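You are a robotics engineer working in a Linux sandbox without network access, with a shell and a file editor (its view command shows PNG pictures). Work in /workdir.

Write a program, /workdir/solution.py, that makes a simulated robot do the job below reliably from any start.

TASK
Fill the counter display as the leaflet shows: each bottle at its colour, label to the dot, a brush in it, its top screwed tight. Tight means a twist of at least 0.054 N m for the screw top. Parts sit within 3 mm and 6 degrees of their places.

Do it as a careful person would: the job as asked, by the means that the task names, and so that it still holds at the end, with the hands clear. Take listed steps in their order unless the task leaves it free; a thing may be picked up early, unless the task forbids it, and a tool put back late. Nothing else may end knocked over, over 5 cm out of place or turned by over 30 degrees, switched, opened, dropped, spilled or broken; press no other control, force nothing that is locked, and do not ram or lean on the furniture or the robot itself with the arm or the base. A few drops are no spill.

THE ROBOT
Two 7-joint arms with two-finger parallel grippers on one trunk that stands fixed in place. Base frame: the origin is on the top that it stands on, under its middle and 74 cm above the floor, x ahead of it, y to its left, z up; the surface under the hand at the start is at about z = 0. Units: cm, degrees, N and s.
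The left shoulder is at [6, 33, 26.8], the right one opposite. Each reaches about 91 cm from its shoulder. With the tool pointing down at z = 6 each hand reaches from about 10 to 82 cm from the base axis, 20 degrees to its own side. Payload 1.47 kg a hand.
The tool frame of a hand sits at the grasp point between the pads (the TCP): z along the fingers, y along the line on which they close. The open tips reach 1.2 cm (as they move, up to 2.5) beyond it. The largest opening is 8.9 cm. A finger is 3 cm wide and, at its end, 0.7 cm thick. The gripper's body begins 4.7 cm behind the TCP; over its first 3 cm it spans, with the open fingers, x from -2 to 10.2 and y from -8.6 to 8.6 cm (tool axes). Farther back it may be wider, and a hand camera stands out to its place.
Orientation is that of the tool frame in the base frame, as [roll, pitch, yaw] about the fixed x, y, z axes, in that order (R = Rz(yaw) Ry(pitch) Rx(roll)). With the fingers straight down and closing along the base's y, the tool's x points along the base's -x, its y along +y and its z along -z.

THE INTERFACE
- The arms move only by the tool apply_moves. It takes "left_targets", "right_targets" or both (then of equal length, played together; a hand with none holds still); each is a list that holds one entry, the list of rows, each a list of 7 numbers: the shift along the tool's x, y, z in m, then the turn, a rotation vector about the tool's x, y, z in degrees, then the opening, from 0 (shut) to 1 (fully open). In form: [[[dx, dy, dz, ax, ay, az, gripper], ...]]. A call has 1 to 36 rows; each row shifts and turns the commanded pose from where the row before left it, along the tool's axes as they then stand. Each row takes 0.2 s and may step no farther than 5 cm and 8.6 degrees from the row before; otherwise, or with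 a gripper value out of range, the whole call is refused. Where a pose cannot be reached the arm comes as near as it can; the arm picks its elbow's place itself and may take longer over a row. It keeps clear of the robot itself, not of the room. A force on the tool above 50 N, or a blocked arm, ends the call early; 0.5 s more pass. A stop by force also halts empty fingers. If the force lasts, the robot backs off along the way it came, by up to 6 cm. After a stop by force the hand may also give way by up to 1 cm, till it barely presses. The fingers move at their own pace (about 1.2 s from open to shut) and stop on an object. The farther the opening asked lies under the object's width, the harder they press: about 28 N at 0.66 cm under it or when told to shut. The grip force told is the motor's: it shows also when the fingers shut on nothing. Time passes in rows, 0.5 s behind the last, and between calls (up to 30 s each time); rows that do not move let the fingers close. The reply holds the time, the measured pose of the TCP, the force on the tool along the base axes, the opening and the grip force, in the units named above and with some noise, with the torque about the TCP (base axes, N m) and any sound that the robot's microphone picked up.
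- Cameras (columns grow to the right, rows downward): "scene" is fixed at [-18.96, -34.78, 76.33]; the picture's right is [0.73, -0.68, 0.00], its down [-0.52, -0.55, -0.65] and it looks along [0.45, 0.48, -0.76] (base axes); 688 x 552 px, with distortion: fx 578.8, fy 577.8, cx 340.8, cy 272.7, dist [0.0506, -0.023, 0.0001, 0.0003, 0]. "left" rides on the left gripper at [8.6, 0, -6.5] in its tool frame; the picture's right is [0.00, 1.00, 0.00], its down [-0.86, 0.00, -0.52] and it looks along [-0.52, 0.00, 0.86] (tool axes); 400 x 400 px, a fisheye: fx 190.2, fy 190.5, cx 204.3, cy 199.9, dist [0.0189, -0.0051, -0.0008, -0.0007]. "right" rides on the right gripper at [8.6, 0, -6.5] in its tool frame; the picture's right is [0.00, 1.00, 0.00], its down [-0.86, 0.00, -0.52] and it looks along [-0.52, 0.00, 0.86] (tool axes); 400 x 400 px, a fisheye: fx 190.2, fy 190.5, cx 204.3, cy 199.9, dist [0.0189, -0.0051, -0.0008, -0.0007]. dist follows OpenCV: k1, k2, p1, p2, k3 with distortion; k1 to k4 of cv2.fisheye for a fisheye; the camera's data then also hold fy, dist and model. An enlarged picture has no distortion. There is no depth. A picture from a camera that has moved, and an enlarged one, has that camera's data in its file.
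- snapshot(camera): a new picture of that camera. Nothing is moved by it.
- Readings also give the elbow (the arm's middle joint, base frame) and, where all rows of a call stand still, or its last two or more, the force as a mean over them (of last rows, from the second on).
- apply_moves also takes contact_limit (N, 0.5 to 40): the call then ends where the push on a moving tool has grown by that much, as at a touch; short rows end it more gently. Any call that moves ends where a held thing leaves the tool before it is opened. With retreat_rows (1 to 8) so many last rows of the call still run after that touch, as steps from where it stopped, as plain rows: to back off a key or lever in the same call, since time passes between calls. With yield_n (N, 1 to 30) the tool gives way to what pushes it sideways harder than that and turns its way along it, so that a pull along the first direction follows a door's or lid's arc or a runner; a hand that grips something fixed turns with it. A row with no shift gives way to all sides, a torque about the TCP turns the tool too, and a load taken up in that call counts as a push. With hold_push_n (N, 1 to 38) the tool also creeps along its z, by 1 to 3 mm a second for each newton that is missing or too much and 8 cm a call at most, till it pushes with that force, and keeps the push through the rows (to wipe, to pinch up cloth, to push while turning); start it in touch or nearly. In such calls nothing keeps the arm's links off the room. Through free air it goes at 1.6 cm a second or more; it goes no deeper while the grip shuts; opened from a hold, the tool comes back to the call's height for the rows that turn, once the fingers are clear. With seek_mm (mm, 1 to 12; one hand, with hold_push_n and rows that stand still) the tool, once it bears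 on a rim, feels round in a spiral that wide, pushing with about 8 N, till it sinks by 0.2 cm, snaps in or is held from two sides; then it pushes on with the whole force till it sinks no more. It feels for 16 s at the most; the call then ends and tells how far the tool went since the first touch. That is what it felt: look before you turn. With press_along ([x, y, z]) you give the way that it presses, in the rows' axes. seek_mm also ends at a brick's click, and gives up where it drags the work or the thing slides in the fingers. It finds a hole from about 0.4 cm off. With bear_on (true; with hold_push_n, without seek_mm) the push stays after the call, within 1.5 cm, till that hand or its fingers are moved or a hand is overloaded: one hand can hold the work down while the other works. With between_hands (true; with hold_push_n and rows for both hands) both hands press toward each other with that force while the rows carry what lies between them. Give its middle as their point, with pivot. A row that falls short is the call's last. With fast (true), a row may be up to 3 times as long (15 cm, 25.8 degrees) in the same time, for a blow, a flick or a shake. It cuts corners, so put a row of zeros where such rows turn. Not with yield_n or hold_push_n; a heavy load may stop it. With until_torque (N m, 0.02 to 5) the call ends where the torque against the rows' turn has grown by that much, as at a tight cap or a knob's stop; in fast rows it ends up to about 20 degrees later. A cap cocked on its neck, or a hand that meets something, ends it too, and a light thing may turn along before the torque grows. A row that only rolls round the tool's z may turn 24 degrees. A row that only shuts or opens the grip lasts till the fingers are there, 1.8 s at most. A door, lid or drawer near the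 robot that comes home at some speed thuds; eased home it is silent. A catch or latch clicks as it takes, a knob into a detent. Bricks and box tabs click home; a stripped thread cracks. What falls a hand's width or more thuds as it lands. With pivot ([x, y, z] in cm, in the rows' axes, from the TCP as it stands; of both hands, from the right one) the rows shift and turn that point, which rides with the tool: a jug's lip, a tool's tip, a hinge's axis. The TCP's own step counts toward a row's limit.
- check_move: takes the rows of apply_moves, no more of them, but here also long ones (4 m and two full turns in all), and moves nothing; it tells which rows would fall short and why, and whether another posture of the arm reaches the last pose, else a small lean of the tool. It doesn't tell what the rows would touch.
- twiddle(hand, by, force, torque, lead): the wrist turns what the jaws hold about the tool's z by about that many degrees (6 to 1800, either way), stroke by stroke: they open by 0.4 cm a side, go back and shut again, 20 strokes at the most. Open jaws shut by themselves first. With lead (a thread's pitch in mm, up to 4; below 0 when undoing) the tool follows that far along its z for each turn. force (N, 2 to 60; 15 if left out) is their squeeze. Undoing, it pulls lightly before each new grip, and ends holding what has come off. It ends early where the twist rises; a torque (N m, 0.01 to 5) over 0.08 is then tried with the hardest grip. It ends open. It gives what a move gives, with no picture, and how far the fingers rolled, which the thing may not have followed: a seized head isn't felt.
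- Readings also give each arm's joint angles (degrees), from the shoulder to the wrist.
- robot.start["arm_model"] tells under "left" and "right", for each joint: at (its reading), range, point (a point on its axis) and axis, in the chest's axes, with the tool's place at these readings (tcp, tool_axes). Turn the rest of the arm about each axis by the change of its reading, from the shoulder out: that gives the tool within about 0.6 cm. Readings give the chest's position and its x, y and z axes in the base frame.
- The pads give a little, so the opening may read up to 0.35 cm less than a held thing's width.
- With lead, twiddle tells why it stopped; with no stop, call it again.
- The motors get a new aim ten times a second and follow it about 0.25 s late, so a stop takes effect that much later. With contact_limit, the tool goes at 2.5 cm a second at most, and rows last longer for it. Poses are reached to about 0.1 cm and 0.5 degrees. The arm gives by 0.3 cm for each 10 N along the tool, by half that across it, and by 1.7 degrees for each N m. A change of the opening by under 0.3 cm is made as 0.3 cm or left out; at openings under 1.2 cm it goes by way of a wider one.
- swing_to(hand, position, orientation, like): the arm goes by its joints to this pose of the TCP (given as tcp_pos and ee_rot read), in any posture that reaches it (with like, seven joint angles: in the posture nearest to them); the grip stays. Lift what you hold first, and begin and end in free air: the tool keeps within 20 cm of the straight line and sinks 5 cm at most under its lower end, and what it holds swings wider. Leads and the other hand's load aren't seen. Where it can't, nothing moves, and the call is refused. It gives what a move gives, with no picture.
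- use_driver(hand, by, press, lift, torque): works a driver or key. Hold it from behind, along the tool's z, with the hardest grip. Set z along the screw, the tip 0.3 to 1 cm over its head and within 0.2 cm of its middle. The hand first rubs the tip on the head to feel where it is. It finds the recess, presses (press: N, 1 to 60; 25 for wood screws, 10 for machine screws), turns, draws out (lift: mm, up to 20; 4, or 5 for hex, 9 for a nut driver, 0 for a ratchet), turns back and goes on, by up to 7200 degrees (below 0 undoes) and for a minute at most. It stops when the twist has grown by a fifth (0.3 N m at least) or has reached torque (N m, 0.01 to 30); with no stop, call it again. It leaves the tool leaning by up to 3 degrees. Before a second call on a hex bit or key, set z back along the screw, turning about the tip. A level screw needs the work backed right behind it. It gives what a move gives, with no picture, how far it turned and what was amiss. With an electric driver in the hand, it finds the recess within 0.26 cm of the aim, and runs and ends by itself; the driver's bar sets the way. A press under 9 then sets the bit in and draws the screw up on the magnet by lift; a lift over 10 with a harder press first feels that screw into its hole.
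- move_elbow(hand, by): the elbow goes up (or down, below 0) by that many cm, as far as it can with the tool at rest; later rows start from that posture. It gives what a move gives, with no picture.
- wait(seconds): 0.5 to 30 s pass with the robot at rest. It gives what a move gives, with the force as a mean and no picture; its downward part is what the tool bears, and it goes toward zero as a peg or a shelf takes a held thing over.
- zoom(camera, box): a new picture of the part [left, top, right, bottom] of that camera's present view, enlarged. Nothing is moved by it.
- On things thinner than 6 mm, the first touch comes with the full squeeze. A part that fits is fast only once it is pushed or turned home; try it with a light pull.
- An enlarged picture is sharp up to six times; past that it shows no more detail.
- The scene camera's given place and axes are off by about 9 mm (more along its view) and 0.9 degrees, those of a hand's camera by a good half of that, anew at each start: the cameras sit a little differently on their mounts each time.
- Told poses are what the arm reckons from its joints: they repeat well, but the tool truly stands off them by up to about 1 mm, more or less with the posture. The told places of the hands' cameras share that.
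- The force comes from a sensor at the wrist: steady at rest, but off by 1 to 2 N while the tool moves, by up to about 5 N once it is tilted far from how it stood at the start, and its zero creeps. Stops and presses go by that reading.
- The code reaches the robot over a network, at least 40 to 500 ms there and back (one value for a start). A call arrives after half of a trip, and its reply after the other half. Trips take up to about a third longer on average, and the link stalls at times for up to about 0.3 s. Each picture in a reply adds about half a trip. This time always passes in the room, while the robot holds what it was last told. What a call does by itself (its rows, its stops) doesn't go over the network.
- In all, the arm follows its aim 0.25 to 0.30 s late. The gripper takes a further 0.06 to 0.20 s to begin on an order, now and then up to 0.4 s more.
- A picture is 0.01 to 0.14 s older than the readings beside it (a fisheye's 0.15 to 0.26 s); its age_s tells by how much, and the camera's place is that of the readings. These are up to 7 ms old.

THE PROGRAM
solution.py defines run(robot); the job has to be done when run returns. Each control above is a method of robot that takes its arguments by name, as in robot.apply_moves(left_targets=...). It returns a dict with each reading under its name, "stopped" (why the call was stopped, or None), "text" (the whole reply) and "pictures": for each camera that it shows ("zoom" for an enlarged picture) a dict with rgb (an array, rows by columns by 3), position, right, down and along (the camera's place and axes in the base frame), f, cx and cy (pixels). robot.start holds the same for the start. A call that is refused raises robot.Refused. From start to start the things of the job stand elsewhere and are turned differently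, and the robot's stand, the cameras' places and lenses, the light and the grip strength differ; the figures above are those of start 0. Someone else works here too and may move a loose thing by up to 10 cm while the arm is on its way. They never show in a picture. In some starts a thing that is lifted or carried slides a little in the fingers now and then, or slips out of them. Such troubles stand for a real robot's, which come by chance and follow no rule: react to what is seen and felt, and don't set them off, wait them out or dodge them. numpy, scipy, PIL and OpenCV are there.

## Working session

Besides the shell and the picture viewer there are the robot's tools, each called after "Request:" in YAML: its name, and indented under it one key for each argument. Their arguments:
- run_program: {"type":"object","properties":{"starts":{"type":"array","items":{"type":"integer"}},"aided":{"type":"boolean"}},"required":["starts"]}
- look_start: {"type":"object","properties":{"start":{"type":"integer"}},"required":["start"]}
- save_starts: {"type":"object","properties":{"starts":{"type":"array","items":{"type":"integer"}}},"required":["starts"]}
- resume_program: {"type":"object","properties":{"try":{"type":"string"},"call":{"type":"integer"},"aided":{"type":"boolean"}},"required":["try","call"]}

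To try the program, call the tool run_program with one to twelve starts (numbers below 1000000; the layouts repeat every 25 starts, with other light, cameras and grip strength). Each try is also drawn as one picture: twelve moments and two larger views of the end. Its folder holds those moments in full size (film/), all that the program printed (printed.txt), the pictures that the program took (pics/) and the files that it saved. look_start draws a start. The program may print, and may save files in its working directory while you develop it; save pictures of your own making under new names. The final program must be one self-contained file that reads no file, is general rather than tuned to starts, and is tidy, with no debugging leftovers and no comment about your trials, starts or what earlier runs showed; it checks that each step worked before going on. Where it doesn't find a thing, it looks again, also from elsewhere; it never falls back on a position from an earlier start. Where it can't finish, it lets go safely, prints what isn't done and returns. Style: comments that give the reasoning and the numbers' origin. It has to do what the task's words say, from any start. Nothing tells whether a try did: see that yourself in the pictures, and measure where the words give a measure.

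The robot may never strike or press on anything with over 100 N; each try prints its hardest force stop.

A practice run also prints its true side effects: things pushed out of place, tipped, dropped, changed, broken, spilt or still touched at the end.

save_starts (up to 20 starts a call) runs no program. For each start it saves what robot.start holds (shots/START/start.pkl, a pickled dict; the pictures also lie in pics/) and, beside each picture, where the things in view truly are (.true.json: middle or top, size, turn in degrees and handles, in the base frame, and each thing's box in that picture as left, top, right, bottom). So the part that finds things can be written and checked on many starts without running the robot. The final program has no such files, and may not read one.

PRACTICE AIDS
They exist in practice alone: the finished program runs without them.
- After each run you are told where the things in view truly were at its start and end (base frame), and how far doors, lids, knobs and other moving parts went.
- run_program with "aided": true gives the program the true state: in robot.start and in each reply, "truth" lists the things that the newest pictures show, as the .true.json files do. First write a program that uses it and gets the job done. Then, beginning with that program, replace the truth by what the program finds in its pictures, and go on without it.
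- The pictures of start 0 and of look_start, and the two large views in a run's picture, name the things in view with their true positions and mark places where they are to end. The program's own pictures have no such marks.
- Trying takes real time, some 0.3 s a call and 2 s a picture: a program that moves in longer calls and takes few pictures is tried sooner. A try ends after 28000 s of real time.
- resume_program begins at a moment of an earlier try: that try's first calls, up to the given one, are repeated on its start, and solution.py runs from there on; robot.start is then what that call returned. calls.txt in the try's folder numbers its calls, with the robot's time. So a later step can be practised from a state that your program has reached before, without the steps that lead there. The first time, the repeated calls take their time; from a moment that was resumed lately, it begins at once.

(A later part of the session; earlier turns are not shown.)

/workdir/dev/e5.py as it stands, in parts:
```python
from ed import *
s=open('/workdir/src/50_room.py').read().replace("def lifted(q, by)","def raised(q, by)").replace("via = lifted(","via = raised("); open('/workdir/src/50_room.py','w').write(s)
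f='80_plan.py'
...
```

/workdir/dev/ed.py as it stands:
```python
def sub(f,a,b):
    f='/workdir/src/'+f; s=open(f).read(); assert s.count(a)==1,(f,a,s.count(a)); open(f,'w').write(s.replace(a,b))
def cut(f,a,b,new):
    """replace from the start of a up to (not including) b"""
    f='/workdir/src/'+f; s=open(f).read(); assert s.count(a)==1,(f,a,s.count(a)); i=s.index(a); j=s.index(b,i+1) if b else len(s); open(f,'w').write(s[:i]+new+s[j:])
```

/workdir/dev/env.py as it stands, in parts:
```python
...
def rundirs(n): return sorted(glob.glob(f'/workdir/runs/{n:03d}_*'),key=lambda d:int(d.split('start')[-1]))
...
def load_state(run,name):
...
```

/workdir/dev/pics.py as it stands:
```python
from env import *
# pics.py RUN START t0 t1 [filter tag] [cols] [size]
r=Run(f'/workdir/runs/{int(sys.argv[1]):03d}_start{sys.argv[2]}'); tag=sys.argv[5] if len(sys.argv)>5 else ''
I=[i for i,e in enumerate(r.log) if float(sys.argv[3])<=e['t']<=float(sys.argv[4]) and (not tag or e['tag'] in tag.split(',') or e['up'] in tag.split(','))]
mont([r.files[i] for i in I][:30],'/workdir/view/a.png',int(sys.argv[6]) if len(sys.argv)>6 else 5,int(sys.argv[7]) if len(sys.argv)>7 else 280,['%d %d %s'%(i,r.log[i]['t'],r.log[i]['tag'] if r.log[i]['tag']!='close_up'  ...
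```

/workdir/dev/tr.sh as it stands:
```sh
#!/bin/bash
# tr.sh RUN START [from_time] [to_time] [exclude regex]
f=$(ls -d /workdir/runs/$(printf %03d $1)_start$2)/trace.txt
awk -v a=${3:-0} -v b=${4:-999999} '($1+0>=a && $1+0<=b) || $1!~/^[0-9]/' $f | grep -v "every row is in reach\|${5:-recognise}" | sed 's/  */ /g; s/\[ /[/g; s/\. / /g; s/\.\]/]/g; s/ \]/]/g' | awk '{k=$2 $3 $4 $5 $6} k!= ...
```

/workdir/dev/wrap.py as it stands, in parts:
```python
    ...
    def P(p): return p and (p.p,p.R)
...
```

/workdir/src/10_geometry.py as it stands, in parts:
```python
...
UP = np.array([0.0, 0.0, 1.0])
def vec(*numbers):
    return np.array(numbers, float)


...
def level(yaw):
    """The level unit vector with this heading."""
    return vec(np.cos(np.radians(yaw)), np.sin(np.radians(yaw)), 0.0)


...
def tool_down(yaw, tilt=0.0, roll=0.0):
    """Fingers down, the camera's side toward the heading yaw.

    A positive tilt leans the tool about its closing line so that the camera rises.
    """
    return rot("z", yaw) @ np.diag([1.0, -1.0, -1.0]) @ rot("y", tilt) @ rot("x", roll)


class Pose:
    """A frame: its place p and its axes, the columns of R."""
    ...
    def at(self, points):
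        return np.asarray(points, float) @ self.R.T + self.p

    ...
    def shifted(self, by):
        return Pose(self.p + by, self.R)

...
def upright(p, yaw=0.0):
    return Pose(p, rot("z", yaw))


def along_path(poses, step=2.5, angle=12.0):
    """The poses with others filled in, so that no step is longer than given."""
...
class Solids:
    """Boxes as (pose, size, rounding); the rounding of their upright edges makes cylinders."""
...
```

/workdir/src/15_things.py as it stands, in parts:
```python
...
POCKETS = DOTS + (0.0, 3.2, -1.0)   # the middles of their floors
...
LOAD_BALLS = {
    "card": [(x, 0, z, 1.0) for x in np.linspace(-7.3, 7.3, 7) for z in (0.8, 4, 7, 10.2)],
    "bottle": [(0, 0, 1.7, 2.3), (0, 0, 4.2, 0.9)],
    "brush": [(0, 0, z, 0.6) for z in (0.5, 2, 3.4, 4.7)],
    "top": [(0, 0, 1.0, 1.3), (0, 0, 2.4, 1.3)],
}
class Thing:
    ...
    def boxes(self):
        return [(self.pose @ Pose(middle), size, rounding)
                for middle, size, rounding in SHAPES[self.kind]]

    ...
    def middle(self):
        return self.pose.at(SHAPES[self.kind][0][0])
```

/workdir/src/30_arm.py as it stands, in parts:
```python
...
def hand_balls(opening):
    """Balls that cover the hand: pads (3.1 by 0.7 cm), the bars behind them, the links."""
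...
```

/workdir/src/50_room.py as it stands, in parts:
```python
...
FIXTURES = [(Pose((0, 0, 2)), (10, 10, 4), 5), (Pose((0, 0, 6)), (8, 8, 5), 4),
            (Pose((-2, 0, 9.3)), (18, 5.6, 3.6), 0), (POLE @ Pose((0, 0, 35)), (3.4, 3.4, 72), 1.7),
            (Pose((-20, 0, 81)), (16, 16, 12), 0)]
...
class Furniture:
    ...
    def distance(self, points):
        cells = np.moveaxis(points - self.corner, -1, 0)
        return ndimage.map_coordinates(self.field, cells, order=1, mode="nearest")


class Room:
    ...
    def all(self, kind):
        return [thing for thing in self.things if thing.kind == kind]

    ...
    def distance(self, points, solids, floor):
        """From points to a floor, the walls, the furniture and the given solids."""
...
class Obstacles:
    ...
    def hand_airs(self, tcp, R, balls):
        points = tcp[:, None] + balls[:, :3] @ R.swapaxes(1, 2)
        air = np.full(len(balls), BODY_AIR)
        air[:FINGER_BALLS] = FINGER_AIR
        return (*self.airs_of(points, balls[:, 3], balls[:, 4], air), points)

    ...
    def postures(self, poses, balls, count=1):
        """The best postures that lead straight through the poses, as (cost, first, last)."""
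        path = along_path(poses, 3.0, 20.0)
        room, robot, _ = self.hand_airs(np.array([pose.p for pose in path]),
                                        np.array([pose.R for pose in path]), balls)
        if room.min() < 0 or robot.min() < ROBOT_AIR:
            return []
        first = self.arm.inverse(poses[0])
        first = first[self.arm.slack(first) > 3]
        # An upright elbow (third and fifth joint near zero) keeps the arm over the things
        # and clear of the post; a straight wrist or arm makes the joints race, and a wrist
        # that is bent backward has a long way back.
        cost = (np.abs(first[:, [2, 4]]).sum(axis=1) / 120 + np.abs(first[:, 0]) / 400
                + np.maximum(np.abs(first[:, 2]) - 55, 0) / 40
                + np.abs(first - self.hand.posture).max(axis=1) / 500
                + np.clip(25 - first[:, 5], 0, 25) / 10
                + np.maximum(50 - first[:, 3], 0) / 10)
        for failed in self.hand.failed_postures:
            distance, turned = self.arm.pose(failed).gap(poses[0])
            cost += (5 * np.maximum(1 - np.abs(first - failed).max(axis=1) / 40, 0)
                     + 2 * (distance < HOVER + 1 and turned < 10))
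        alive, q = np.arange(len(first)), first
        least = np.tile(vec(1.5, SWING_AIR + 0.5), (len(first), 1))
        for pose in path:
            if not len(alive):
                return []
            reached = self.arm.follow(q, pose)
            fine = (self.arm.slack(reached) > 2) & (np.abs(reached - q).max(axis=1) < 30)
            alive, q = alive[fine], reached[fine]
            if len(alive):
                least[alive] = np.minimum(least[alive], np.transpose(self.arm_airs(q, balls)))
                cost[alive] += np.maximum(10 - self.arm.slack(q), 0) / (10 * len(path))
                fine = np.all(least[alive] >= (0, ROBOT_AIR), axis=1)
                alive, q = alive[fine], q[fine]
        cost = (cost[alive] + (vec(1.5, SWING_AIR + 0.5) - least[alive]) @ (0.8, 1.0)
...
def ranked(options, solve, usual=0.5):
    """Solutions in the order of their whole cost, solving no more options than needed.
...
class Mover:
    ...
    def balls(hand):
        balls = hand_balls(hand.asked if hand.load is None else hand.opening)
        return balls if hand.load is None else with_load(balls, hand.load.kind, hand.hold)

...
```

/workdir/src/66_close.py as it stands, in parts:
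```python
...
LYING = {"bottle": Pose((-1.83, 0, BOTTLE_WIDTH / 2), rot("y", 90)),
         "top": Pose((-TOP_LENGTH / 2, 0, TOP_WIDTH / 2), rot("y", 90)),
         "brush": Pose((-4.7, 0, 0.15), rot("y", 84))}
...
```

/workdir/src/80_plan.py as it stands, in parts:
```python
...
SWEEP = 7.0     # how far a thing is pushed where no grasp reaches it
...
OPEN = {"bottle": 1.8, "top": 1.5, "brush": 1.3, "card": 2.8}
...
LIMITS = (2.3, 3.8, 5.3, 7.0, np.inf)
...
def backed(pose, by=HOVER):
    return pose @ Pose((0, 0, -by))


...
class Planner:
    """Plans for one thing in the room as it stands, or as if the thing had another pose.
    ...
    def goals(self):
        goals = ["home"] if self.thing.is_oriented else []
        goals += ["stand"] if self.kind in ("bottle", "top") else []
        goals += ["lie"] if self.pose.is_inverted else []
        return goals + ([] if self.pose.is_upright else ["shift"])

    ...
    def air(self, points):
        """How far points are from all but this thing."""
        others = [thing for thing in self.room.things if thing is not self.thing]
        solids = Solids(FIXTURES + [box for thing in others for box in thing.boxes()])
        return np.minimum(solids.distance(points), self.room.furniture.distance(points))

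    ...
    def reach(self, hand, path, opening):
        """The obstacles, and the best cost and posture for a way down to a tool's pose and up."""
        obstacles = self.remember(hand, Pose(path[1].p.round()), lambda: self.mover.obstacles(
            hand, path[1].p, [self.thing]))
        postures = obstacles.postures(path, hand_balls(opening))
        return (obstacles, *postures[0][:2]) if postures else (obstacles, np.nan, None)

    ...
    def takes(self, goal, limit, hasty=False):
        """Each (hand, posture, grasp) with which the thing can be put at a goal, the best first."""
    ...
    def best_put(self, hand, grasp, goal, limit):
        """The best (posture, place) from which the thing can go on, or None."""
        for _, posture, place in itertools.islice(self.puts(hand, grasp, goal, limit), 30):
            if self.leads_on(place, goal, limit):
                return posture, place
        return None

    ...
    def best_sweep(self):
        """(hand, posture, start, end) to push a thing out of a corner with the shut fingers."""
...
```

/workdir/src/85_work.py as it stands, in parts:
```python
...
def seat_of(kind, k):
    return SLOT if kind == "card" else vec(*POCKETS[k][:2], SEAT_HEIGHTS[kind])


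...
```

Request:
run_program:
  starts: [150,151,152,153,157,159,160,163]
  aided: true

```text
start 150: the program ran to its end; ended at 829 s after 642 calls; force stops 0; side effects: none; picture: runs/044_start150/film.png
truly, at the start (base frame, cm): counter display middle [27.3, 20.8, 1.1], turned -135.0 degrees; square bottle middle [25.1, 67.1, 2.5], turned -108.0 degrees; bottle brush insert middle [19.5, -2.2, 3.4], turned -57.0 degrees; square bottle middle [0.5, -14.2, 2.5], turned -24.0 degrees; bottle brush insert middle [21.4, -5.2, 3.4], turned -57.0 degrees; square bottle middle [38.0, 52.0, 2.5], turned -110.0 degrees; bottle brush insert middle [23.3, -8.1, 3.4], turned -57.0 degrees; square bottle middle [11.9, 56.5, 2.5], turned -119.0 degrees; bottle brush insert middle [22.9, -0.1, 3.4], turned -57.0 degrees; square bottle middle [43.8, 57.1, 2.5], turned 94.0 degrees; bottle brush insert middle [24.7, -3.0, 3.4], turned -57.0 degrees; square bottle middle [17.6, -14.8, 2.5], turned -111.0 degrees; bottle brush insert middle [26.6, -6.0, 3.4], turned -57.0 degrees; header card middle [37.8, -7.3, 6.1], turned -87.0 degrees; screw top middle [13.1, 43.3, 1.7], turned -76.0 degrees; screw top middle [21.2, 50.8, 1.0], turned 136.0 degrees
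truly, at the end (base frame, cm): counter display middle [27.3, 20.8, 1.1], turned -135.0 degrees; square bottle middle [36.2, 29.6, 3.7], turned -136.0 degrees; bottle brush insert middle [25.5, 19.0, 4.5], turned 73.0 degrees; square bottle middle [32.7, 26.1, 3.7], turned -135.0 degrees; bottle brush insert middle [21.9, 15.5, 4.5], turned -18.0 degrees; square bottle middle [29.0, 22.6, 3.7], turned -137.0 degrees; bottle brush insert middle [18.4, 12.0, 4.5], turned -16.0 degrees; square bottle middle [25.5, 19.1, 3.7], turned -136.0 degrees; bottle brush insert middle [36.2, 29.5, 4.5], turned 98.0 degrees; square bottle middle [21.9, 15.6, 3.7], turned -135.0 degrees; bottle brush insert middle [29.0, 22.6, 4.5], turned -94.0 degrees; square bottle middle [18.4, 12.0, 3.7], turned -136.0 degrees; bottle brush insert middle [32.7, 26.0, 4.5], turned 13.0 degrees; header card middle [37.8, -7.3, 6.1], turned -87.0 degrees; screw top middle [13.1, 43.3, 1.7], turned -76.0 degrees; screw top middle [21.2, 50.8, 1.0], turned 136.0 degrees
The display is filled.

start 151: the program ran to its end; ended at 1677 s after 1088 calls; force stops 0; side effects: none; picture: runs/044_start151/film.png
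truly, at the start (base frame, cm): counter display middle [21.3, -11.2, 1.1], turned -87.0 degrees; square bottle middle [19.5, 35.4, 2.5], turned 161.0 degrees; bottle brush insert middle [22.4, -32.7, 3.4], turned -112.0 degrees; square bottle middle [6.2, -50.0, 2.5], turned -22.0 degrees; bottle brush insert middle [21.1, -35.9, 3.4], turned -112.0 degrees; square bottle middle [42.1, 22.1, 2.5], turned -44.0 degrees; bottle brush insert middle [19.7, -39.1, 3.4], turned -112.0 degrees; square bottle middle [32.2, 10.1, 2.5], turned -79.0 degrees; bottle brush insert middle [26.1, -34.2, 3.4], turned -112.0 degrees; square bottle middle [24.3, 26.1, 2.5], turned 70.0 degrees; bottle brush insert middle [24.8, -37.4, 3.4], turned -112.0 degrees; square bottle middle [13.9, -47.9, 2.5], turned -60.0 degrees; bottle brush insert middle [23.4, -40.7, 3.4], turned -112.0 degrees; header card middle [34.8, -30.8, 6.1], turned -87.0 degrees; screw top middle [6.4, 6.4, 1.0], turned 139.0 degrees; screw top middle [12.1, 17.4, 1.0], turned 133.0 degrees
truly, at the end (base frame, cm): counter display middle [21.3, -11.2, 1.1], turned -87.0 degrees; square bottle middle [20.7, 1.2, 3.7], turned -88.0 degrees; bottle brush insert middle [21.6, -18.6, 4.5], turned -49.0 degrees; square bottle middle [20.9, -3.7, 3.7], turned -88.0 degrees; bottle brush insert middle [28.5, -20.9, 0.5], turned -25.0 degrees; square bottle middle [21.2, -8.7, 3.7], turned -88.0 degrees; bottle brush insert middle [21.2, -8.7, 4.5], turned 2.0 degrees; square bottle middle [21.3, -13.7, 3.7], turned -87.0 degrees; bottle brush insert middle [21.3, -13.8, 4.5], turned 39.0 degrees; square bottle middle [21.6, -18.7, 3.7], turned -87.0 degrees; bottle brush insert middle [20.9, -3.7, 4.5], turned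 2.0 degrees; square bottle middle [21.9, -23.7, 3.7], turned -87.0 degrees; bottle brush insert middle [20.8, 1.3, 4.5], turned -55.0 degrees; header card middle [34.8, -30.8, 6.1], turned -87.0 degrees; screw top middle [6.4, 6.4, 1.0], turned 139.0 degrees; screw top middle [12.1, 17.4, 1.0], turned 133.0 degrees
Not done: 1 x brush, 6 x top, as a brush can't be found or brought to its place.

start 152: the program ran to its end; ended at 913 s after 709 calls; force stops 0; side effects: none; picture: runs/044_start152/film.png
truly, at the start (base frame, cm): counter display middle [24.6, -21.0, 1.1], turned -89.0 degrees; square bottle middle [15.9, 20.7, 2.5], turned 162.0 degrees; bottle brush insert middle [14.4, -43.1, 3.4], turned -76.0 degrees; square bottle middle [7.1, -52.6, 2.5], turned -124.0 degrees; bottle brush insert middle [15.2, -46.5, 3.4], turned -76.0 degrees; square bottle middle [26.2, 15.1, 2.5], turned -7.0 degrees; bottle brush insert middle [16.0, -49.9, 3.4], turned -76.0 degrees; bottle brush insert middle [18.2, -42.1, 3.4], turned -76.0 degrees; square bottle middle [38.6, 12.0, 2.5], turned -97.0 degrees; bottle brush insert middle [19.1, -45.5, 3.4], turned -76.0 degrees; square bottle middle [27.5, -63.3, 2.5], turned -164.0 degrees; bottle brush insert middle [19.9, -48.9, 3.4], turned -76.0 degrees; header card middle [37.1, -44.3, 6.1], turned -86.0 degrees; screw top middle [19.5, 6.4, 1.0], turned 143.0 degrees; screw top middle [29.0, -0.7, 1.0], turned -50.0 degrees; screw top middle [36.8, 4.0, 1.0], turned -39.0 degrees
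truly, at the end (base frame, cm): counter display middle [24.5, -20.9, 1.1], turned -89.0 degrees; square bottle middle [24.3, -8.4, 3.7], turned -89.0 degrees; bottle brush insert middle [24.4, -18.4, 4.5], turned 62.0 degrees; square bottle middle [24.3, -13.4, 3.7], turned -90.0 degrees; bottle brush insert middle [24.6, -23.4, 4.5], turned 61.0 degrees; square bottle middle [24.5, -18.4, 3.7], turned -89.0 degrees; bottle brush insert middle [24.7, -33.4, 4.5], turned -29.0 degrees; square bottle middle [24.5, -23.4, 3.7], turned -90.0 degrees; bottle brush insert middle [24.4, -13.5, 4.5], turned -34.0 degrees; square bottle middle [24.6, -28.4, 3.7], turned -89.0 degrees; bottle brush insert middle [24.3, -8.4, 4.5], turned 121.0 degrees; square bottle middle [24.6, -33.4, 3.7], turned -89.0 degrees; bottle brush insert middle [24.5, -28.5, 4.5], turned 12.0 degrees; header card middle [37.1, -44.3, 6.1], turned -86.0 degrees; screw top middle [5.5, -10.0, 1.0], turned -164.0 degrees; screw top middle [19.5, 6.4, 1.0], turned 143.0 degrees
The display is filled.

start 153: the program ran to its end; ended at 3570 s after 2505 calls; force stops 0; side effects: none; picture: runs/044_start153/film.png
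truly, at the start (base frame, cm): counter display middle [23.5, -21.4, 1.1], turned 91.0 degrees; square bottle middle [6.8, 11.8, 2.5], turned -62.0 degrees; bottle brush insert middle [20.5, -41.5, 3.4], turned -90.0 degrees; square bottle middle [10.8, -45.5, 2.5], turned 82.0 degrees; bottle brush insert middle [20.5, -45.0, 3.4], turned -90.0 degrees; square bottle middle [38.3, -1.0, 2.5], turned 34.0 degrees; bottle brush insert middle [20.5, -48.5, 3.4], turned -90.0 degrees; square bottle middle [13.7, 15.0, 2.5], turned 54.0 degrees; bottle brush insert middle [24.5, -41.5, 3.4], turned -90.0 degrees; square bottle middle [27.5, 20.1, 2.5], turned 130.0 degrees; bottle brush insert middle [24.5, -45.0, 3.4], turned -90.0 degrees; square bottle middle [19.5, -62.5, 2.5], turned 165.0 degrees; bottle brush insert middle [24.5, -48.5, 3.4], turned -90.0 degrees; header card middle [36.0, -43.9, 6.1], turned -83.0 degrees; screw top middle [30.9, 4.1, 1.0], turned -94.0 degrees; screw top middle [10.5, -1.7, 1.7], turned -117.0 degrees
truly, at the end (base frame, cm): counter display middle [23.5, -21.4, 1.1], turned 91.0 degrees; square bottle middle [23.7, -33.9, 3.7], turned 91.0 degrees; bottle brush insert middle [23.6, -28.9, 4.5], turned -90.0 degrees; square bottle middle [23.6, -28.9, 3.7], turned 91.0 degrees; bottle brush insert middle [23.5, -23.9, 4.5], turned -58.0 degrees; square bottle middle [23.5, -23.9, 3.7], turned 91.0 degrees; bottle brush insert middle [23.7, -33.9, 4.5], turned 1.0 degrees; square bottle middle [23.5, -18.9, 3.7], turned 91.0 degrees; bottle brush insert middle [23.6, -38.4, 0.5], turned -97.0 degrees; square bottle middle [23.4, -13.9, 3.7], turned 91.0 degrees; bottle brush insert middle [23.5, -19.0, 4.5], turned -2.0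 degrees; square bottle middle [23.3, -8.9, 3.7], turned 91.0 degrees; bottle brush insert middle [23.4, -13.9, 4.5], turned 157.0 degrees; header card middle [36.0, -43.9, 6.1], turned -83.0 degrees; screw top middle [30.9, 4.1, 1.0], turned -94.0 degrees; screw top middle [10.5, -1.7, 1.7], turned -117.0 degrees
Not done: 1 x brush, 6 x top, as a brush can't be found or brought to its place.

start 157: the program ran to its end; ended at 990 s after 641 calls; force stops 0; side effects: none; picture: runs/044_start157/film.png
truly, at the start (base frame, cm): counter display middle [19.1, 8.2, 1.1], turned -88.0 degrees; bottle brush insert middle [19.7, -15.1, 3.4], turned -95.0 degrees; square bottle middle [5.2, -24.0, 2.5], turned 110.0 degrees; bottle brush insert middle [19.4, -18.6, 3.4], turned -95.0 degrees; square bottle middle [44.4, 36.7, 2.5], turned 7.0 degrees; bottle brush insert middle [19.1, -22.1, 3.4], turned -95.0 degrees; square bottle middle [19.7, 47.5, 2.5], turned -100.0 degrees; bottle brush insert middle [23.7, -15.4, 3.4], turned -95.0 degrees; square bottle middle [26.6, 55.6, 2.5], turned -54.0 degrees; bottle brush insert middle [23.4, -18.9, 3.4], turned -95.0 degrees; square bottle middle [26.9, -33.1, 2.5], turned -34.0 degrees; bottle brush insert middle [23.1, -22.4, 3.4], turned -95.0 degrees; header card middle [32.2, -12.1, 6.1], turned -87.0 degrees; screw top middle [28.3, 24.6, 1.7], turned -72.0 degrees; screw top middle [17.1, 31.0, 1.0], turned 82.0 degrees; screw top middle [37.4, 22.6, 1.7], turned -90.0 degrees
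truly, at the end (base frame, cm): counter display middle [19.0, 8.1, 1.1], turned -88.0 degrees; square bottle middle [18.6, 20.6, 3.7], turned -88.0 degrees; bottle brush insert middle [19.3, 0.6, 4.5], turned -87.0 degrees; square bottle middle [18.8, 15.6, 3.7], turned -88.0 degrees; bottle brush insert middle [18.9, 15.6, 4.5], turned -32.0 degrees; square bottle middle [19.0, 10.7, 3.7], turned -88.0 degrees; bottle brush insert middle [19.1, 5.7, 4.5], turned -122.0 degrees; square bottle middle [19.1, 5.6, 3.7], turned -88.0 degrees; bottle brush insert middle [18.7, 20.6, 4.5], turned -92.0 degrees; square bottle middle [19.3, 0.6, 3.7], turned -88.0 degrees; bottle brush insert middle [18.9, 10.6, 4.5], turned -32.0 degrees; square bottle middle [19.4, -4.3, 3.7], turned -88.0 degrees; bottle brush insert middle [19.5, -4.3, 4.5], turned -52.0 degrees; header card middle [32.2, -12.1, 6.1], turned -87.0 degrees; screw top middle [28.3, 24.6, 1.7], turned -72.0 degrees; screw top middle [17.1, 31.0, 1.0], turned 82.0 degrees
The display is filled.

start 159: the program ran to its end; ended at 1030 s after 625 calls; force stops 0; side effects: none; picture: runs/044_start159/film.png
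truly, at the start (base frame, cm): counter display middle [26.6, 13.7, 1.1], turned -175.0 degrees; square bottle middle [9.0, 47.4, 2.5], turned -142.0 degrees; bottle brush insert middle [17.9, -3.4, 3.4], turned -98.0 degrees; square bottle middle [8.8, -16.9, 2.5], turned 126.0 degrees; bottle brush insert middle [17.4, -6.9, 3.4], turned -98.0 degrees; square bottle middle [26.7, 54.5, 2.5], turned 155.0 degrees; bottle brush insert middle [16.9, -10.4, 3.4], turned -98.0 degrees; square bottle middle [16.1, 43.0, 2.5], turned -147.0 degrees; bottle brush insert middle [21.9, -4.0, 3.4], turned -98.0 degrees; square bottle middle [37.5, 58.7, 2.5], turned -118.0 degrees; bottle brush insert middle [21.4, -7.5, 3.4], turned -98.0 degrees; square bottle middle [28.9, -23.4, 2.5], turned -4.0 degrees; bottle brush insert middle [20.9, -10.9, 3.4], turned -98.0 degrees; header card middle [37.7, -7.7, 6.1], turned -109.0 degrees; screw top middle [2.5, 21.8, 1.0], turned -158.0 degrees; screw top middle [34.9, 40.0, 1.0], turned -151.0 degrees
truly, at the end (base frame, cm): counter display middle [26.2, 13.8, 1.1], turned -176.0 degrees; square bottle middle [38.6, 14.7, 3.7], turned -176.0 degrees; bottle brush insert middle [13.8, 12.7, 4.5], turned -73.0 degrees; square bottle middle [33.7, 14.3, 3.7], turned -176.0 degrees; bottle brush insert middle [28.8, 13.9, 4.5], turned -54.0 degrees; square bottle middle [28.7, 13.9, 3.7], turned -176.0 degrees; bottle brush insert middle [23.7, 13.6, 4.5], turned -167.0 degrees; square bottle middle [23.6, 13.6, 3.7], turned -176.0 degrees; bottle brush insert middle [33.7, 14.3, 4.5], turned -53.0 degrees; square bottle middle [18.7, 13.2, 3.7], turned -176.0 degrees; bottle brush insert middle [38.7, 14.7, 4.5], turned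 -26.0 degrees; square bottle middle [13.8, 12.8, 3.7], turned -176.0 degrees; bottle brush insert middle [18.7, 13.2, 4.5], turned 128.0 degrees; header card middle [37.7, -7.7, 6.1], turned -109.0 degrees; screw top middle [2.5, 21.8, 1.0], turned -158.0 degrees; screw top middle [34.9, 40.0, 1.0], turned -151.0 degrees
The display is filled.

start 160: the program ran to its end; ended at 2061 s after 1434 calls; force stops 0; side effects: none; picture: runs/044_start160/film.png
truly, at the start (base frame, cm): counter display middle [18.9, 8.9, 1.1], turned -89.0 degrees; square bottle middle [11.8, 47.5, 2.5], turned 19.0 degrees; bottle brush insert middle [18.2, -16.1, 3.4], turned -69.0 degrees; square bottle middle [7.6, -21.1, 2.5], turned -91.0 degrees; bottle brush insert middle [19.5, -19.4, 3.4], turned -69.0 degrees; square bottle middle [36.7, 40.1, 2.5], turned -50.0 degrees; bottle brush insert middle [20.8, -22.6, 3.4], turned -69.0 degrees; square bottle middle [20.2, 39.9, 2.5], turned -147.0 degrees; bottle brush insert middle [21.9, -14.7, 3.4], turned -69.0 degrees; square bottle middle [42.7, 42.1, 2.5], turned 26.0 degrees; bottle brush insert middle [23.2, -17.9, 3.4], turned -69.0 degrees; square bottle middle [19.5, -34.9, 2.5], turned 119.0 degrees; bottle brush insert middle [24.5, -21.2, 3.4], turned -69.0 degrees; header card middle [37.7, -8.7, 6.1], turned -94.0 degrees; screw top middle [4.9, 21.4, 1.0], turned -41.0 degrees; screw top middle [19.1, 32.7, 1.0], turned -149.0 degrees
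truly, at the end (base frame, cm): counter display middle [18.9, 8.9, 1.1], turned -89.0 degrees; square bottle middle [18.6, 21.4, 3.7], turned -88.0 degrees; bottle brush insert middle [18.6, 21.4, 4.5], turned -30.0 degrees; square bottle middle [18.8, 16.4, 3.7], turned -89.0 degrees; bottle brush insert middle [18.8, 16.4, 4.5], turned -60.0 degrees; square bottle middle [18.9, 11.5, 3.7], turned -89.0 degrees; bottle brush insert middle [19.0, 6.5, 4.5], turned -30.0 degrees; square bottle middle [19.0, 6.5, 3.7], turned -89.0 degrees; bottle brush insert middle [19.2, 1.5, 4.5], turned 35.0 degrees; square bottle middle [19.1, 1.5, 3.7], turned -89.0 degrees; bottle brush insert middle [4.8, 5.8, 0.5], turned -164.0 degrees; square bottle middle [19.3, -3.6, 3.7], turned -89.0 degrees; bottle brush insert middle [19.0, 11.5, 4.5], turned -28.0 degrees; header card middle [37.7, -8.7, 6.1], turned -94.0 degrees; screw top middle [4.9, 21.4, 1.0], turned -41.0 degrees; screw top middle [19.1, 32.7, 1.0], turned -149.0 degrees
Not done: 1 x brush, 6 x top, as a brush can't be found or brought to its place.

start 163: the program ran to its end; ended at 2945 s after 2010 calls; force stops 0; side effects: none; picture: runs/044_start163/film.png
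truly, at the start (base frame, cm): counter display middle [23.2, -0.6, 1.1], turned -85.0 degrees; bottle brush insert middle [22.5, -21.0, 3.4], turned -99.0 degrees; square bottle middle [9.7, -12.7, 2.5], turned 169.0 degrees; bottle brush insert middle [22.0, -24.5, 3.4], turned -99.0 degrees; square bottle middle [14.5, 27.6, 2.5], turned -159.0 degrees; bottle brush insert middle [21.4, -27.9, 3.4], turned -99.0 degrees; square bottle middle [21.1, 33.4, 2.5], turned -99.0 degrees; bottle brush insert middle [26.5, -21.6, 3.4], turned -99.0 degrees; bottle brush insert middle [25.9, -25.1, 3.4], turned -99.0 degrees; square bottle middle [25.1, -36.4, 2.5], turned -23.0 degrees; bottle brush insert middle [25.4, -28.6, 3.4], turned -99.0 degrees; header card middle [35.6, -29.7, 6.1], turned -88.0 degrees; screw top middle [12.5, 10.0, 1.0], turned 140.0 degrees; screw top middle [12.5, 21.7, 1.7], turned -62.0 degrees; screw top middle [19.3, 21.4, 1.7], turned -123.0 degrees; screw top middle [31.2, 21.8, 1.0], turned 70.0 degrees
truly, at the end (base frame, cm): counter display middle [23.2, -0.6, 1.1], turned -85.0 degrees; square bottle middle [22.1, 11.8, 3.7], turned -85.0 degrees; bottle brush insert middle [23.8, -1.4, 4.7], turned -136.0 degrees; square bottle middle [22.6, 6.8, 3.7], turned -85.0 degrees; bottle brush insert middle [22.1, 11.8, 4.5], turned -62.0 degrees; square bottle middle [23.0, 1.9, 3.7], turned -85.0 degrees; bottle brush insert middle [32.8, -25.5, 1.8], turned -120.0 degrees; square bottle middle [23.4, -3.1, 3.7], turned -85.0 degrees; bottle brush insert middle [22.6, 4.2, 2.6], turned 114.0 degrees; square bottle middle [23.9, -8.1, 3.7], turned -85.0 degrees; bottle brush insert middle [22.6, 6.8, 4.5], turned -146.0 degrees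; square bottle middle [24.4, -13.0, 3.7], turned -85.0 degrees; bottle brush insert middle [23.0, 1.9, 4.5], turned -148.0 degrees; header card middle [35.6, -29.7, 6.1], turned -88.0 degrees; screw top middle [12.5, 10.0, 1.0], turned 140.0 degrees; screw top middle [12.5, 21.7, 1.7], turned -62.0 degrees
Not done: 2 x brush, 6 x top, as a brush can't be found or brought to its place.
```

```bash
cd /workdir; for s in 150 151 152 153 157 159 160 163; do echo "== $s"; grep -E "DROP|SWEEP|TROUBLE|found brush|DONE brush|plan (shift|stand)|GLITCH" runs/044_start$s/trace.txt | awk '/DROP/{f=1} f' | sed 's/array//; s/TROUBLE a //; s/ isn.t where it was/?/; s/DONE brush \([0-9]\).*/DONE \1/; s/  */ /g' | cut -c1-70 | head -24 | tr '\n' ';'; echo; done
```

```text
== 150
457 DROP brush [30.76 8.36 8.41];457 brush?;478 found brush [26.87 9.92 0.64] 0.1 (([ 1.93, -0.72, -0.24]), -87.0,;478 plan shift 2.3;520 DROP brush [40.74 14.85 10.49];520 brush?;526 found brush [37.84 12.58 0.64] 0.1 (([ 1.66, 1.32, -0.24]), -26.0,;552 DONE 1;582 DROP brush [28.94 2.73 8.7 ];582 brush?;607 found brush [29.7 1.06 0.64] 0.1 (([ 1.4 , 1.54, -0.24]), -102.0, ;643 DONE 2;643 plan shift 2.3;695 DONE 3;736 DONE 4;775 DONE 5;814 DONE 6;
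== 151
750 DROP brush [ 27.27 -28.41 9.13];750 brush?;805 found brush [ 29.31 -34.46 0.64] 0.1 (([-1.11, -1.64, -0.24]), -39;836 DROP brush [ 26. -34.12 7.84];836 brush?;881 DONE 1;914 DROP brush [ 28.1 -22.36 9.94];914 brush?;946 found brush [ 29.29 -19.11 0.64] 0.1 (([-0.79, -1.79, -0.14]), -25;964 brush?;974 found brush [ 29.28 -19.14 0.64] 0.1 (([-0.78, -1.76, -0.14]), -25;994 brush?;1004 found brush [ 29.36 -34.41 0.64] 0.1 (([-1.16, -1.69, -0.24]), -3;1044 DONE 2;1086 DONE 3;1104 brush?;1115 found brush [ 29.29 -19.09 0.64] 0.1 (([-0.79, -1.81, -0.14]), -2;1159 DONE 4;1159 SWEEP brush [ 29.36 -34.41 0.64] right [ 30.36 -31.91 2.68] [ 30.;1175 brush?;1184 found brush [ 29.32 -40.25 0.64] 0.1 (([-1.92, -0.75, -0.24]), 11;1202 brush?;1211 found brush [ 29.31 -40.28 0.64] 0.1 (([-1.91, -0.72, -0.24]), 11;1211 SWEEP brush [ 29.31 -40.28 0.64] right [ 29.31 -37.78 2.68] [ 29.;
== 152
516 DROP brush [ 21.82 -40.66 8.46];516 brush?;561 found brush [ 26.2 -39.97 0.64] 0.1 (([-1.9 , 0.87, -0.14]), 61.0,;594 DONE 1;594 plan shift 3.8;611 DROP brush [ 36.8 -22.04 9.03];611 brush?;618 found brush [ 36.82 -25.3 0.64] 0.1 (([ 0.18, 2.1 , -0.24]), -8.0,;618 plan shift 2.3;674 DONE 2;707 DONE 3;740 DONE 4;765 DROP brush [ 24.32 -42.13 8.35];765 brush?;809 found brush [ 28.97 -41.28 0.64] 0.1 (([-1.97, -0.32, -0.14]), -78;809 plan shift 2.3;864 DONE 5;898 DONE 6;
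== 153
560 DROP brush [ 24.34 -37.73 8.45];560 brush?;958 DONE 1;1309 DONE 2;1675 DONE 3;2051 DROP brush [ 29. -37.28 8.32];2051 brush?;2096 found brush [ 28.88 -44.14 0.64] 0.1 (([ 1.82, -1.16, -0.14]), 52;2172 DONE 4;2526 plan shift 2.3;2591 DONE 5;
== 157
664 DROP brush [ 19.68 -15.14 7.83];664 brush?;707 DONE 1;747 DONE 2;791 DONE 3;830 DONE 4;857 DROP brush [ 23.12 -22.22 7.71];857 brush?;887 DROP brush [ 23.19 -22.02 7.86];887 brush?;932 DONE 5;974 DONE 6;
== 159
577 DROP brush [17.82 -3.4 7.84];577 brush?;619 DONE 1;661 DONE 2;706 DONE 3;742 DROP brush [24.21 -0.53 10.06];742 brush?;774 found brush [26.81 1.15 0.64] 0.1 (([-1.91, 0.85, -0.14]), 66.0, 8;810 DROP brush [19.75 -6.27 8.73];810 brush?;866 found brush [29.7 -3.78 0.64] 0.1 (([ 1.9 , 0.88, -0.14]), 118.0, ;902 DONE 4;902 plan shift 2.3;971 DONE 5;1014 DONE 6;
== 160
718 DROP brush [24.78 -6.75 11.21];718 brush?;784 found brush [27.9 -4.47 0.64] 0.1 (([-1.1 , -1.73, -0.24]), -32.0,;804 DROP brush [25.3 -8.55 7.16];804 brush?;813 found brush [26.68 -6.48 0.64] 0.1 (([-1.18, -1.62, -0.24]), -31.0;813 plan shift 2.3;827 brush?;835 found brush [26.65 -6.46 0.64] 0.1 (([-1.15, -1.64, -0.24]), -31.0;866 DROP brush [23.3 10.16 14.3 ];866 brush?;1069 found brush [5.19 3.81 0.64] 0.1 (([-0.39, 1.99, -0.14]), -164.0,;1105 brush?;1113 found brush [5.21 3.8 0.64] 0.1 (([-0.41, 2. , -0.14]), -164.0, 8;1160 DONE 1;1203 DONE 2;1248 DONE 3;1286 DONE 4;1307 brush?;1317 found brush [5.2 3.8 0.64] 0.1 (([-0.4 , 2. , -0.14]), -164.0, 84;1317 SWEEP brush [26.65 -6.46 0.64] left [25.99 -3.99 2.68] [ 27.8 -10;1335 brush?;1346 found brush [ 26.54 -13.27 0.64] 0.1 (([-1.74, 0.97, -0.14]), -11;1369 brush?;
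== 163
718 DROP brush [ 22.55 -21.1 7.72];718 brush?;753 DROP brush [24.82 4.92 11.81];753 brush?;784 found brush [20.71 3.48 2.84] 0.1 (([ 1.89, 0.72, -0.24]), 114.0, ;798 brush?;804 found brush [20.77 3.45 2.84] 0.1 (([ 1.83, 0.75, -0.24]), 114.0, ;845 DONE 1;884 DONE 2;913 DROP brush [ 22.98 -22.68 9.65];913 brush?;1350 DONE 3;1744 DONE 4;2094 brush?;2100 found brush [20.7 3.42 2.84] 0.1 (([ 1.9 , 0.78, -0.24]), 114.0, ;2117 brush?;2305 found brush [20.73 3.46 2.84] 0.1 (([ 1.87, 0.74, -0.24]), 114.0,;2525 brush?;
```

```bash
cd /workdir; W=150 dev/tr.sh 44 151 940 1420 'spots|recognise|feel|dots' | grep -v "^$" | head -70; W=150 dev/tr.sh 44 160 810 830;  W=150 dev/tr.sh 44 160 1065 1110; W=150 dev/tr.sh 44 160 1340 1400; W=150 dev/tr.sh 44 163 780 800
```

```text
941 recognise [27.65 -22.5 0] [0.17 0.12 0.1 0.82 0.31 0.24]
946 recognise [27.65 -22.5 0] [0.14 0.19 0.13 0.73 0.26 0.26]
946 found brush [29.29 -19.11 0.64] 0.1 (array([-0.79, -1.79, -0.14]), -25.0, 84)
964 TROUBLE a brush isn't where it was
969 recognise [29.29 -19.11 0] [0.2 0.23 0.11 0.81 0.36 0.26]
974 recognise [29.29 -19.11 0] [0.14 0.17 0.09 0.75 0.31 0.26]
974 found brush [29.28 -19.14 0.64] 0.1 (array([-0.78, -1.76, -0.14]), -25.0, 84)
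994 TROUBLE a brush isn't where it was
1000 recognise [29.31 -34.46 0] [0.21 0.21 0.09 0.78 0.39 0.3]
1004 recognise [29.31 -34.46 0] [0.14 0.17 0.12 0.66 0.31 0.28]
1004 found brush [29.36 -34.41 0.64] 0.1 (array([-1.16, -1.69, -0.24]), -39.0, 85)
1004 plan home 2.3
1004 TAKE brush 1 [24.5 -37.01 5.5] right lean 15.0 [-11 -37 -3 161 -0 71 8]
1020 confirm brush 0.84 [0.15 -0.45 -0] 0.0 0.75
1027 gripped brush right 1.18 [-0.03 0.01 0.03]
1028 PUT home 2.3 [20.88 -3.78 1.9] [65 -12 2 140 -7 66 -22]
1033 dots [0, 1, 2, 3] [-0.05 -0.01 0] -0.03
1040 feel brush 0.0 0.0 -0.04
1044 DONE brush 2 (array([0.01, 0.13, -2.1]), 2.0, 0)
1044 plan home 2.3
1044 TAKE brush 2 [19.48 -38.76 5.5] right lean 15.0 [-23 -49 0 167 0 77 -1]
1061 confirm brush 0.85 [0.16 -0.43 -0] 0.0 0.75
1068 gripped brush right 1.18 [-0.01 -0 -0.02]
1070 PUT home 2.3 [21.11 -8.82 1.9] [59 -21 4 148 -6 66 -27]
1074 dots [1, 2, 3, 4] [-0.03 -0.02 0] 0.01
1082 feel brush 0.0 0.0 -0.03
1086 DONE brush 3 (array([0.06, 0.15, -2.1]), 2.0, 0)
1104 TROUBLE a brush isn't where it was
1110 recognise [29.28 -19.14 0] [0.2 0.14 0.11 0.8 0.32 0.27]
1115 recognise [29.28 -19.14 0] [0.15 0.11 0.09 0.76 0.28 0.29]
1115 found brush [29.29 -19.09 0.64] 0.1 (array([-0.79, -1.81, -0.14]), -25.0, 84)
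1115 plan home 2.3
1115 TAKE brush 3 [25.59 -34 5.5] right lean 15.0 [-10 -40 -5 163 6 69 35]
1135 confirm brush 0.88 [0.32 -0.3 0] 0.0 0.75
1142 gripped brush right 1.18 [0.03 -0.01 -0.03]
1143 PUT home 2.3 [21.36 -13.85 1.9] [53 -31 5 156 -6 68 -33]
1148 dots [2, 3, 4, 5] [0.05 0.01 0] 0.01
1155 feel brush 0.0 0.0 -0.02
1159 DONE brush 4 (array([-0.05, -0 , -2.1]), 39.0, 0)
1159 SWEEP brush [29.36 -34.41 0.64] right [30.36 -31.91 2.68] [30.36 -38.91 2.68]
1175 TROUBLE a brush isn't where it was
1179 recognise [29.37 -41.43 0] [0.18 0.11 0.08 0.78 0.33 0.23]
1184 recognise [29.37 -41.43 0] [0.17 0.15 0.16 0.61 0.24 0.25]
1184 found brush [29.32 -40.25 0.64] 0.1 (array([-1.92, -0.75, -0.24]), 111.0, 85)
1202 TROUBLE a brush isn't where it was
1207 recognise [29.32 -40.25 0] [0.18 0.22 0.09 0.79 0.33 0.23]
1211 recognise [29.32 -40.25 0] [0.19 0.14 0.13 0.63 0.23 0.25]
1211 found brush [29.31 -40.28 0.64] 0.1 (array([-1.91, -0.72, -0.24]), 111.0, 85)
1211 SWEEP brush [29.31 -40.28 0.64] right [29.31 -37.78 2.68] [29.31 -44.78 2.68]
1226 TROUBLE a brush isn't where it was
1229 recognise [29.34 -43.12 0] [0.17 0.23 0.17 0.78 0.32 0.22]
1234 recognise [29.34 -43.12 0] [0.15 0.14 0.14 0.64 0.27 0.23]
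1234 found brush [29.36 -42.02 0.64] 0.1 (array([-1.96, -0.28, -0.14]), -111.0, 84)
1234 plan shift 2.3
1234 TAKE brush 4 [29.36 -42.02 0.64] right lean 84.0 [-21 -33 -0 170 -0 43 -27]
1240 confirm brush 0.7 [-0.06 -0.15 0] 1.17 0.87
1246 gripped brush right 1.18 [0.02 0.06 -0.03]
1248 PUT shift 2.3 [32.13 -16.29 0.15] [37 -10 0 152 0 38 -30]
1262 set down brush -0.01 [0.1 0.1 0.5]
1266 plan home 2.3
1266 TAKE brush 4 [34 -12 0.64] right lean 58.0 [58 13 -14 124 -7 68 -19]
1271 confirm brush 0.77 [0.03 -0.03 0] 0.39 0.61
1277 gripped brush right 1.18 [-0.03 -0.05 -0.04]
1278 PUT home 2.3 [21.57 -18.79 1.9] [6 -17 -16 159 36 83 -151]
1286 dots [2, 3, 5] [0.09 0.05 0] 0.1
1294 feel brush 0.0 0.0 0.76
1297 DONE brush 5 (array([0.09, 0.1 , -2.1]), -49.0, 0)
1315 TROUBLE a brush isn't where it was
1321 recognise [29.29 -19.09 0] [0.21 0.14 0.11 0.8 0.36 0.26]
1326 recognise [29.29 -19.09 0] [0.15 0.11 0.09 0.71 0.29 0.26]
813 found brush [26.68 -6.48 0.64] 0.1 (array([-1.18, -1.62, -0.24]), -31.0, 84)
813 plan shift 2.3
813 TAKE brush 0 [26.68 -6.48 0.64] left lean 115.0 [78 24 -1 109 -24 70 144]
821 confirm brush 0.77 [0.09 -0.07 0] 1.12 1.0
827 TROUBLE a brush isn't where it was
1069 found brush [5.19 3.81 0.64] 0.1 (array([-0.39, 1.99, -0.14]), -164.0, 84)
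1069 spots [0.76 0.49 0.36 0.18 0.17 0.17 0.16 0.15 0.15 0.14 0.13 0.12 0.12]
1105 TROUBLE a brush isn't where it was
1346 found brush [26.54 -13.27 0.64] 0.1 (array([-1.74, 0.97, -0.14]), -116.0, 84)
1369 TROUBLE a brush isn't where it was
1378 found brush [26.56 -13.3 0.64] 0.1 (array([-1.76, 1 , -0.14]), -116.0, 84)
1378 SWEEP brush [26.56 -13.3 0.64] right [26.97 -15.62 3] [28.78 -8.86 3]
784 found brush [20.71 3.48 2.84] 0.1 (array([1.89, 0.72, -0.24]), 114.0, 84)
798 TROUBLE a brush isn't where it was
```

```bash
cd /workdir; grep -E "^[0-9]+ 8(1[5-9]|2[0-9])\." runs/044_start160/calls.txt | cut -c1-220; cat dev/h2.py | head -50; python3 dev/pics.py 44 160 810 836
```

```text
557 816.6 s apply_moves
558 820.4 s swing_to
559 821.3 s apply_moves
560 821.6 s zoom
561 822.0 s check_move
562 822.9 s apply_moves
563 825.8 s apply_moves
564 827.0 s apply_moves
from env import *
C=[(151,40.87,-3.66,None),(151,22.67,-43.74,None),(152,9.01,-52.24,None),(152,22.73,-40.6,None),(153,42.21,-27.97,None),(157,29.43,4.15,None),(159,25.57,6.26,None),(159,34.74,-6.53,None),(159,24.58,5.78,None)]
F=[(38.9,-3.3),(24.7,-44.2),(7.4,-53.5),(23,-42.6),(40.5,-26.9),(31,5.5),(27,4.9),(32.9,-5.5),(26.2,4.6)]
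for (n,x,y,_),f in zip(C,F):
    job=load_state('/workdir/runs/040_start%d'%n,'seen'); room=job.room; D=room.all('display')[0]
    for i,t in enumerate(room.all('bottle')[:6]): t.pose=D.pose@Pose(seat_of('bottle',i)); t.base=D; t.home=i
    th=room.all('brush')[0]; th.base=None; th.pose=upright((x,y,0),heading(vec(x-f[0],y-f[1])))@LYING['brush']
    t0=time.time(); pl=Planner(room,job.mover,th,seat_of('brush',2)); got=None
    for limit,goal in itertools.product(LIMITS,pl.goals()):
        for hand,posture,grasp in itertools.islice(pl.takes(goal,limit),6):
            if pl.best_put(hand,grasp,goal,limit): got=(goal,limit,hand.side,round(np.degrees(np.arccos(-grasp.R[2,2])))); break
        if got: break
    oth=Solids(FIXTURES+[b for t in room.things if t is not th for b in t.boxes()])
    print(n,x,y,got,'air head %.1f tip %.1f'%(oth.distance(th.middle[None])[0],oth.distance(th.pose.p[None])[0]),'furn %.1f'%room.furniture.distance(th.middle[None])[0],'%.0fs'%(time.time()-t0))
    if not got:
        t0=time.time(); s=pl.best_sweep(); print('   sweep',s and (s[0].side,s[2].p,s[3].p,s[2].R[:,2],s[2].R[:,0]),'%.0fs'%(time.time()-t0))
```

View /workdir/view/a.png

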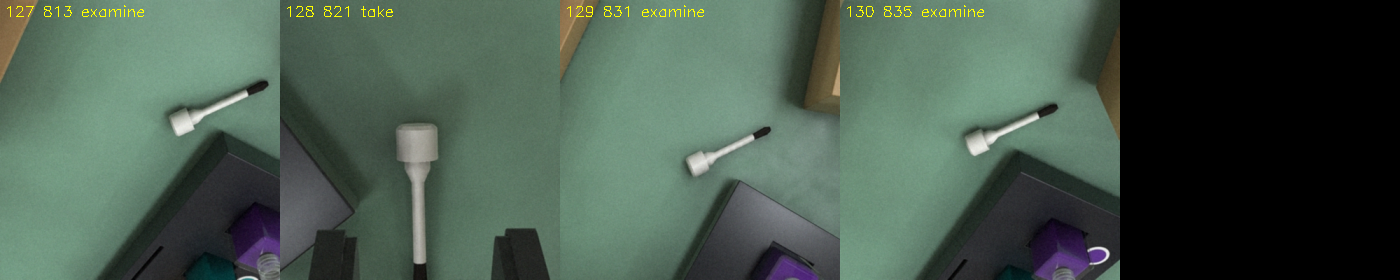

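```bash
cd /workdir/dev; nproc; python3 - <<'E'
from ed import *
sub('50_room.py','''        path = along_path(poses, 3.0, 20.0)
        room, robot, _ = self.hand_airs(''','''        path = along_path(poses, 0.8, 20.0)     # a corner may pass between the fingers' balls
        room, robot, _ = self.hand_airs(''')
sub('50_room.py','''        for pose in path:
            if not len(alive):
                return []
''','''        path = along_path(poses, 3.0, 20.0)
        for pose in path:
            if not len(alive):
                return []
''')
E
cat > i2.py <<'E'
from env import *
import multiprocessing as mp
def case(seed):
    rng=np.random.default_rng(seed); ds=rundirs(41)+rundirs(42)
    job=load_state(ds[seed%len(ds)],'seen'); room=job.room; D=room.all('display')[0]; rack=room.all('rack')[0]
    for i,t in enumerate(room.all('bottle')[:6]): t.pose=D.pose@Pose(seat_of('bottle',i)); t.base=D; t.home=i
    th=room.all('brush')[seed%6]; a=th.pose.p; b=D.pose.at(POCKETS[rng.integers(6)]); th.base=None
    oth=Solids(FIXTURES+[x for t in room.things if t is not th for x in t.boxes()])
    for _ in range(1000):
        p=(a+rng.uniform(0,.9)**2*(b-a)+rng.normal(0,5,3))*(1,1,0); th.pose=upright(p,rng.uniform(0,360))@LYING['brush']
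        pts=th.pose.at(vec(*LOAD_BALLS['brush'])[:,:3])
        if oth.distance(pts).min()>.6 and room.furniture.distance(pts).min()>1: break
    return job,th,oth
def plan(job,th):
    pl=Planner(job.room,job.mover,th,seat_of('brush',2))
    for limit,goal in itertools.product(LIMITS,pl.goals()):
        for hand,posture,grasp in itertools.islice(pl.takes(goal,limit),6):
            if pl.best_put(hand,grasp,goal,limit): return goal
def drag(job,th):
    pl=Planner(job.room,job.mover,th,seat_of('brush',2)); middle=th.middle; options=[]; balls=hand_balls(0.); pads=balls[balls[:,2]>0]
    def solve(option):
        hand,start,end=option
        cost,posture=pl.reach(hand,[backed(start),start,end],0.)[1:]
        return None if posture is None else (cost,(hand,posture,start,end))
    for yaw in range(0,360,15):
        way=level(yaw); air=pl.air(middle+np.linspace(0,SWEEP,8)[:,None]*way)
        if air.min()<min(air[0]-.2,1.5) or air[-1]<max(air[0]+1.5,2): continue
        for turned,tilt in itertools.product(range(0,360,45),(0,25,-25,45,-45)):
            R=tool_down(yaw+turned,tilt); low=pads[:,:3]@R.T; low=low[low[:,2]<low[:,2].min()+.01].mean(axis=0)
            s=Pose(middle+UP*(.6+.36)-low,R)
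            options+=[(max(8-air[-1],0)/2+abs(tilt)/25,(h,s,s.shifted(SWEEP*way))) for h in job.room.hands]
    return next(ranked(options,solve),None)
def work(seed):
    job,th,oth=case(seed); OPEN['brush']=1.3; out=[plan(job,th)]
    if not out[0]:
        OPEN['brush']=.7; out+=[plan(job,th),bool(Planner(job.room,job.mover,th,seat_of('brush',2)).best_sweep()),bool(drag(job,th))]
    return seed,th.middle[:2].round(),round(float(oth.distance(th.middle[None])[0]),1),out
if __name__=='__main__':
    with mp.Pool() as P: R=P.map(work,range(72),1)
    print(sum(r[3][0] is not None for r in R),len(R))
    for r in R:
        if not r[3][0]: print(*r)
E
OMP_NUM_THREADS=1 OPENBLAS_NUM_THREADS=1 timeout 560 python3 i2.py
```

```text
2
39 72
0 [ 27. -24.] 2.3 [None, None, False, True]
5 [ 14. -17.] 1.0 [None, None, False, True]
6 [ 4. -6.] 2.0 [None, None, False, True]
8 [ 24. -11.] 1.3 [None, None, True, False]
10 [ 16. -47.] 2.1 [None, None, True, True]
11 [ 17. -36.] 1.2 [None, None, False, False]
12 [ 16. -38.] 2.5 [None, None, False, True]
13 [14. -5.] 0.8 [None, None, True, True]
15 [34. -2.] 0.6 [None, None, False, False]
16 [ 26. -39.] 2.0 [None, None, False, False]
18 [ 16. -20.] 2.6 [None, None, True, True]
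19 [ 21. -14.] 1.1 [None, 'shift', False, False]
20 [ 16. -14.] 1.5 [None, None, True, False]
28 [ 15. -31.] 3.1 [None, None, False, False]
29 [ 13. -36.] 1.2 [None, None, False, False]
32 [ 19. -12.] 1.4 [None, None, False, False]
33 [ 23. -13.] 1.6 [None, None, False, False]
35 [ 20. -26.] 2.2 [None, None, False, True]
36 [ 12. -37.] 0.8 [None, None, False, False]
38 [34. -1.] 3.0 [None, 'shift', True, True]
45 [16.  4.] 1.3 [None, 'shift', False, False]
46 [17.  3.] 2.2 [None, None, True, True]
48 [ 15. -29.] 3.3 [None, None, False, False]
50 [31. -5.] 2.1 [None, None, True, True]
51 [ 32. -24.] 0.7 [None, None, False, False]
55 [13. -3.] 1.2 [None, None, True, True]
58 [ 12. -39.] 2.1 [None, None, False, False]
61 [ 17. -10.] 2.4 [None, 'home', True, True]
62 [20.  0.] 1.9 [None, None, True, True]
63 [27.  5.] 2.0 [None, None, True, True]
67 [ 24. -20.] 1.3 [None, None, False, False]
68 [ 21. -17.] 1.5 [None, 'shift', True, False]
70 [14. -4.] 3.5 [None, 'shift', True, True]
```

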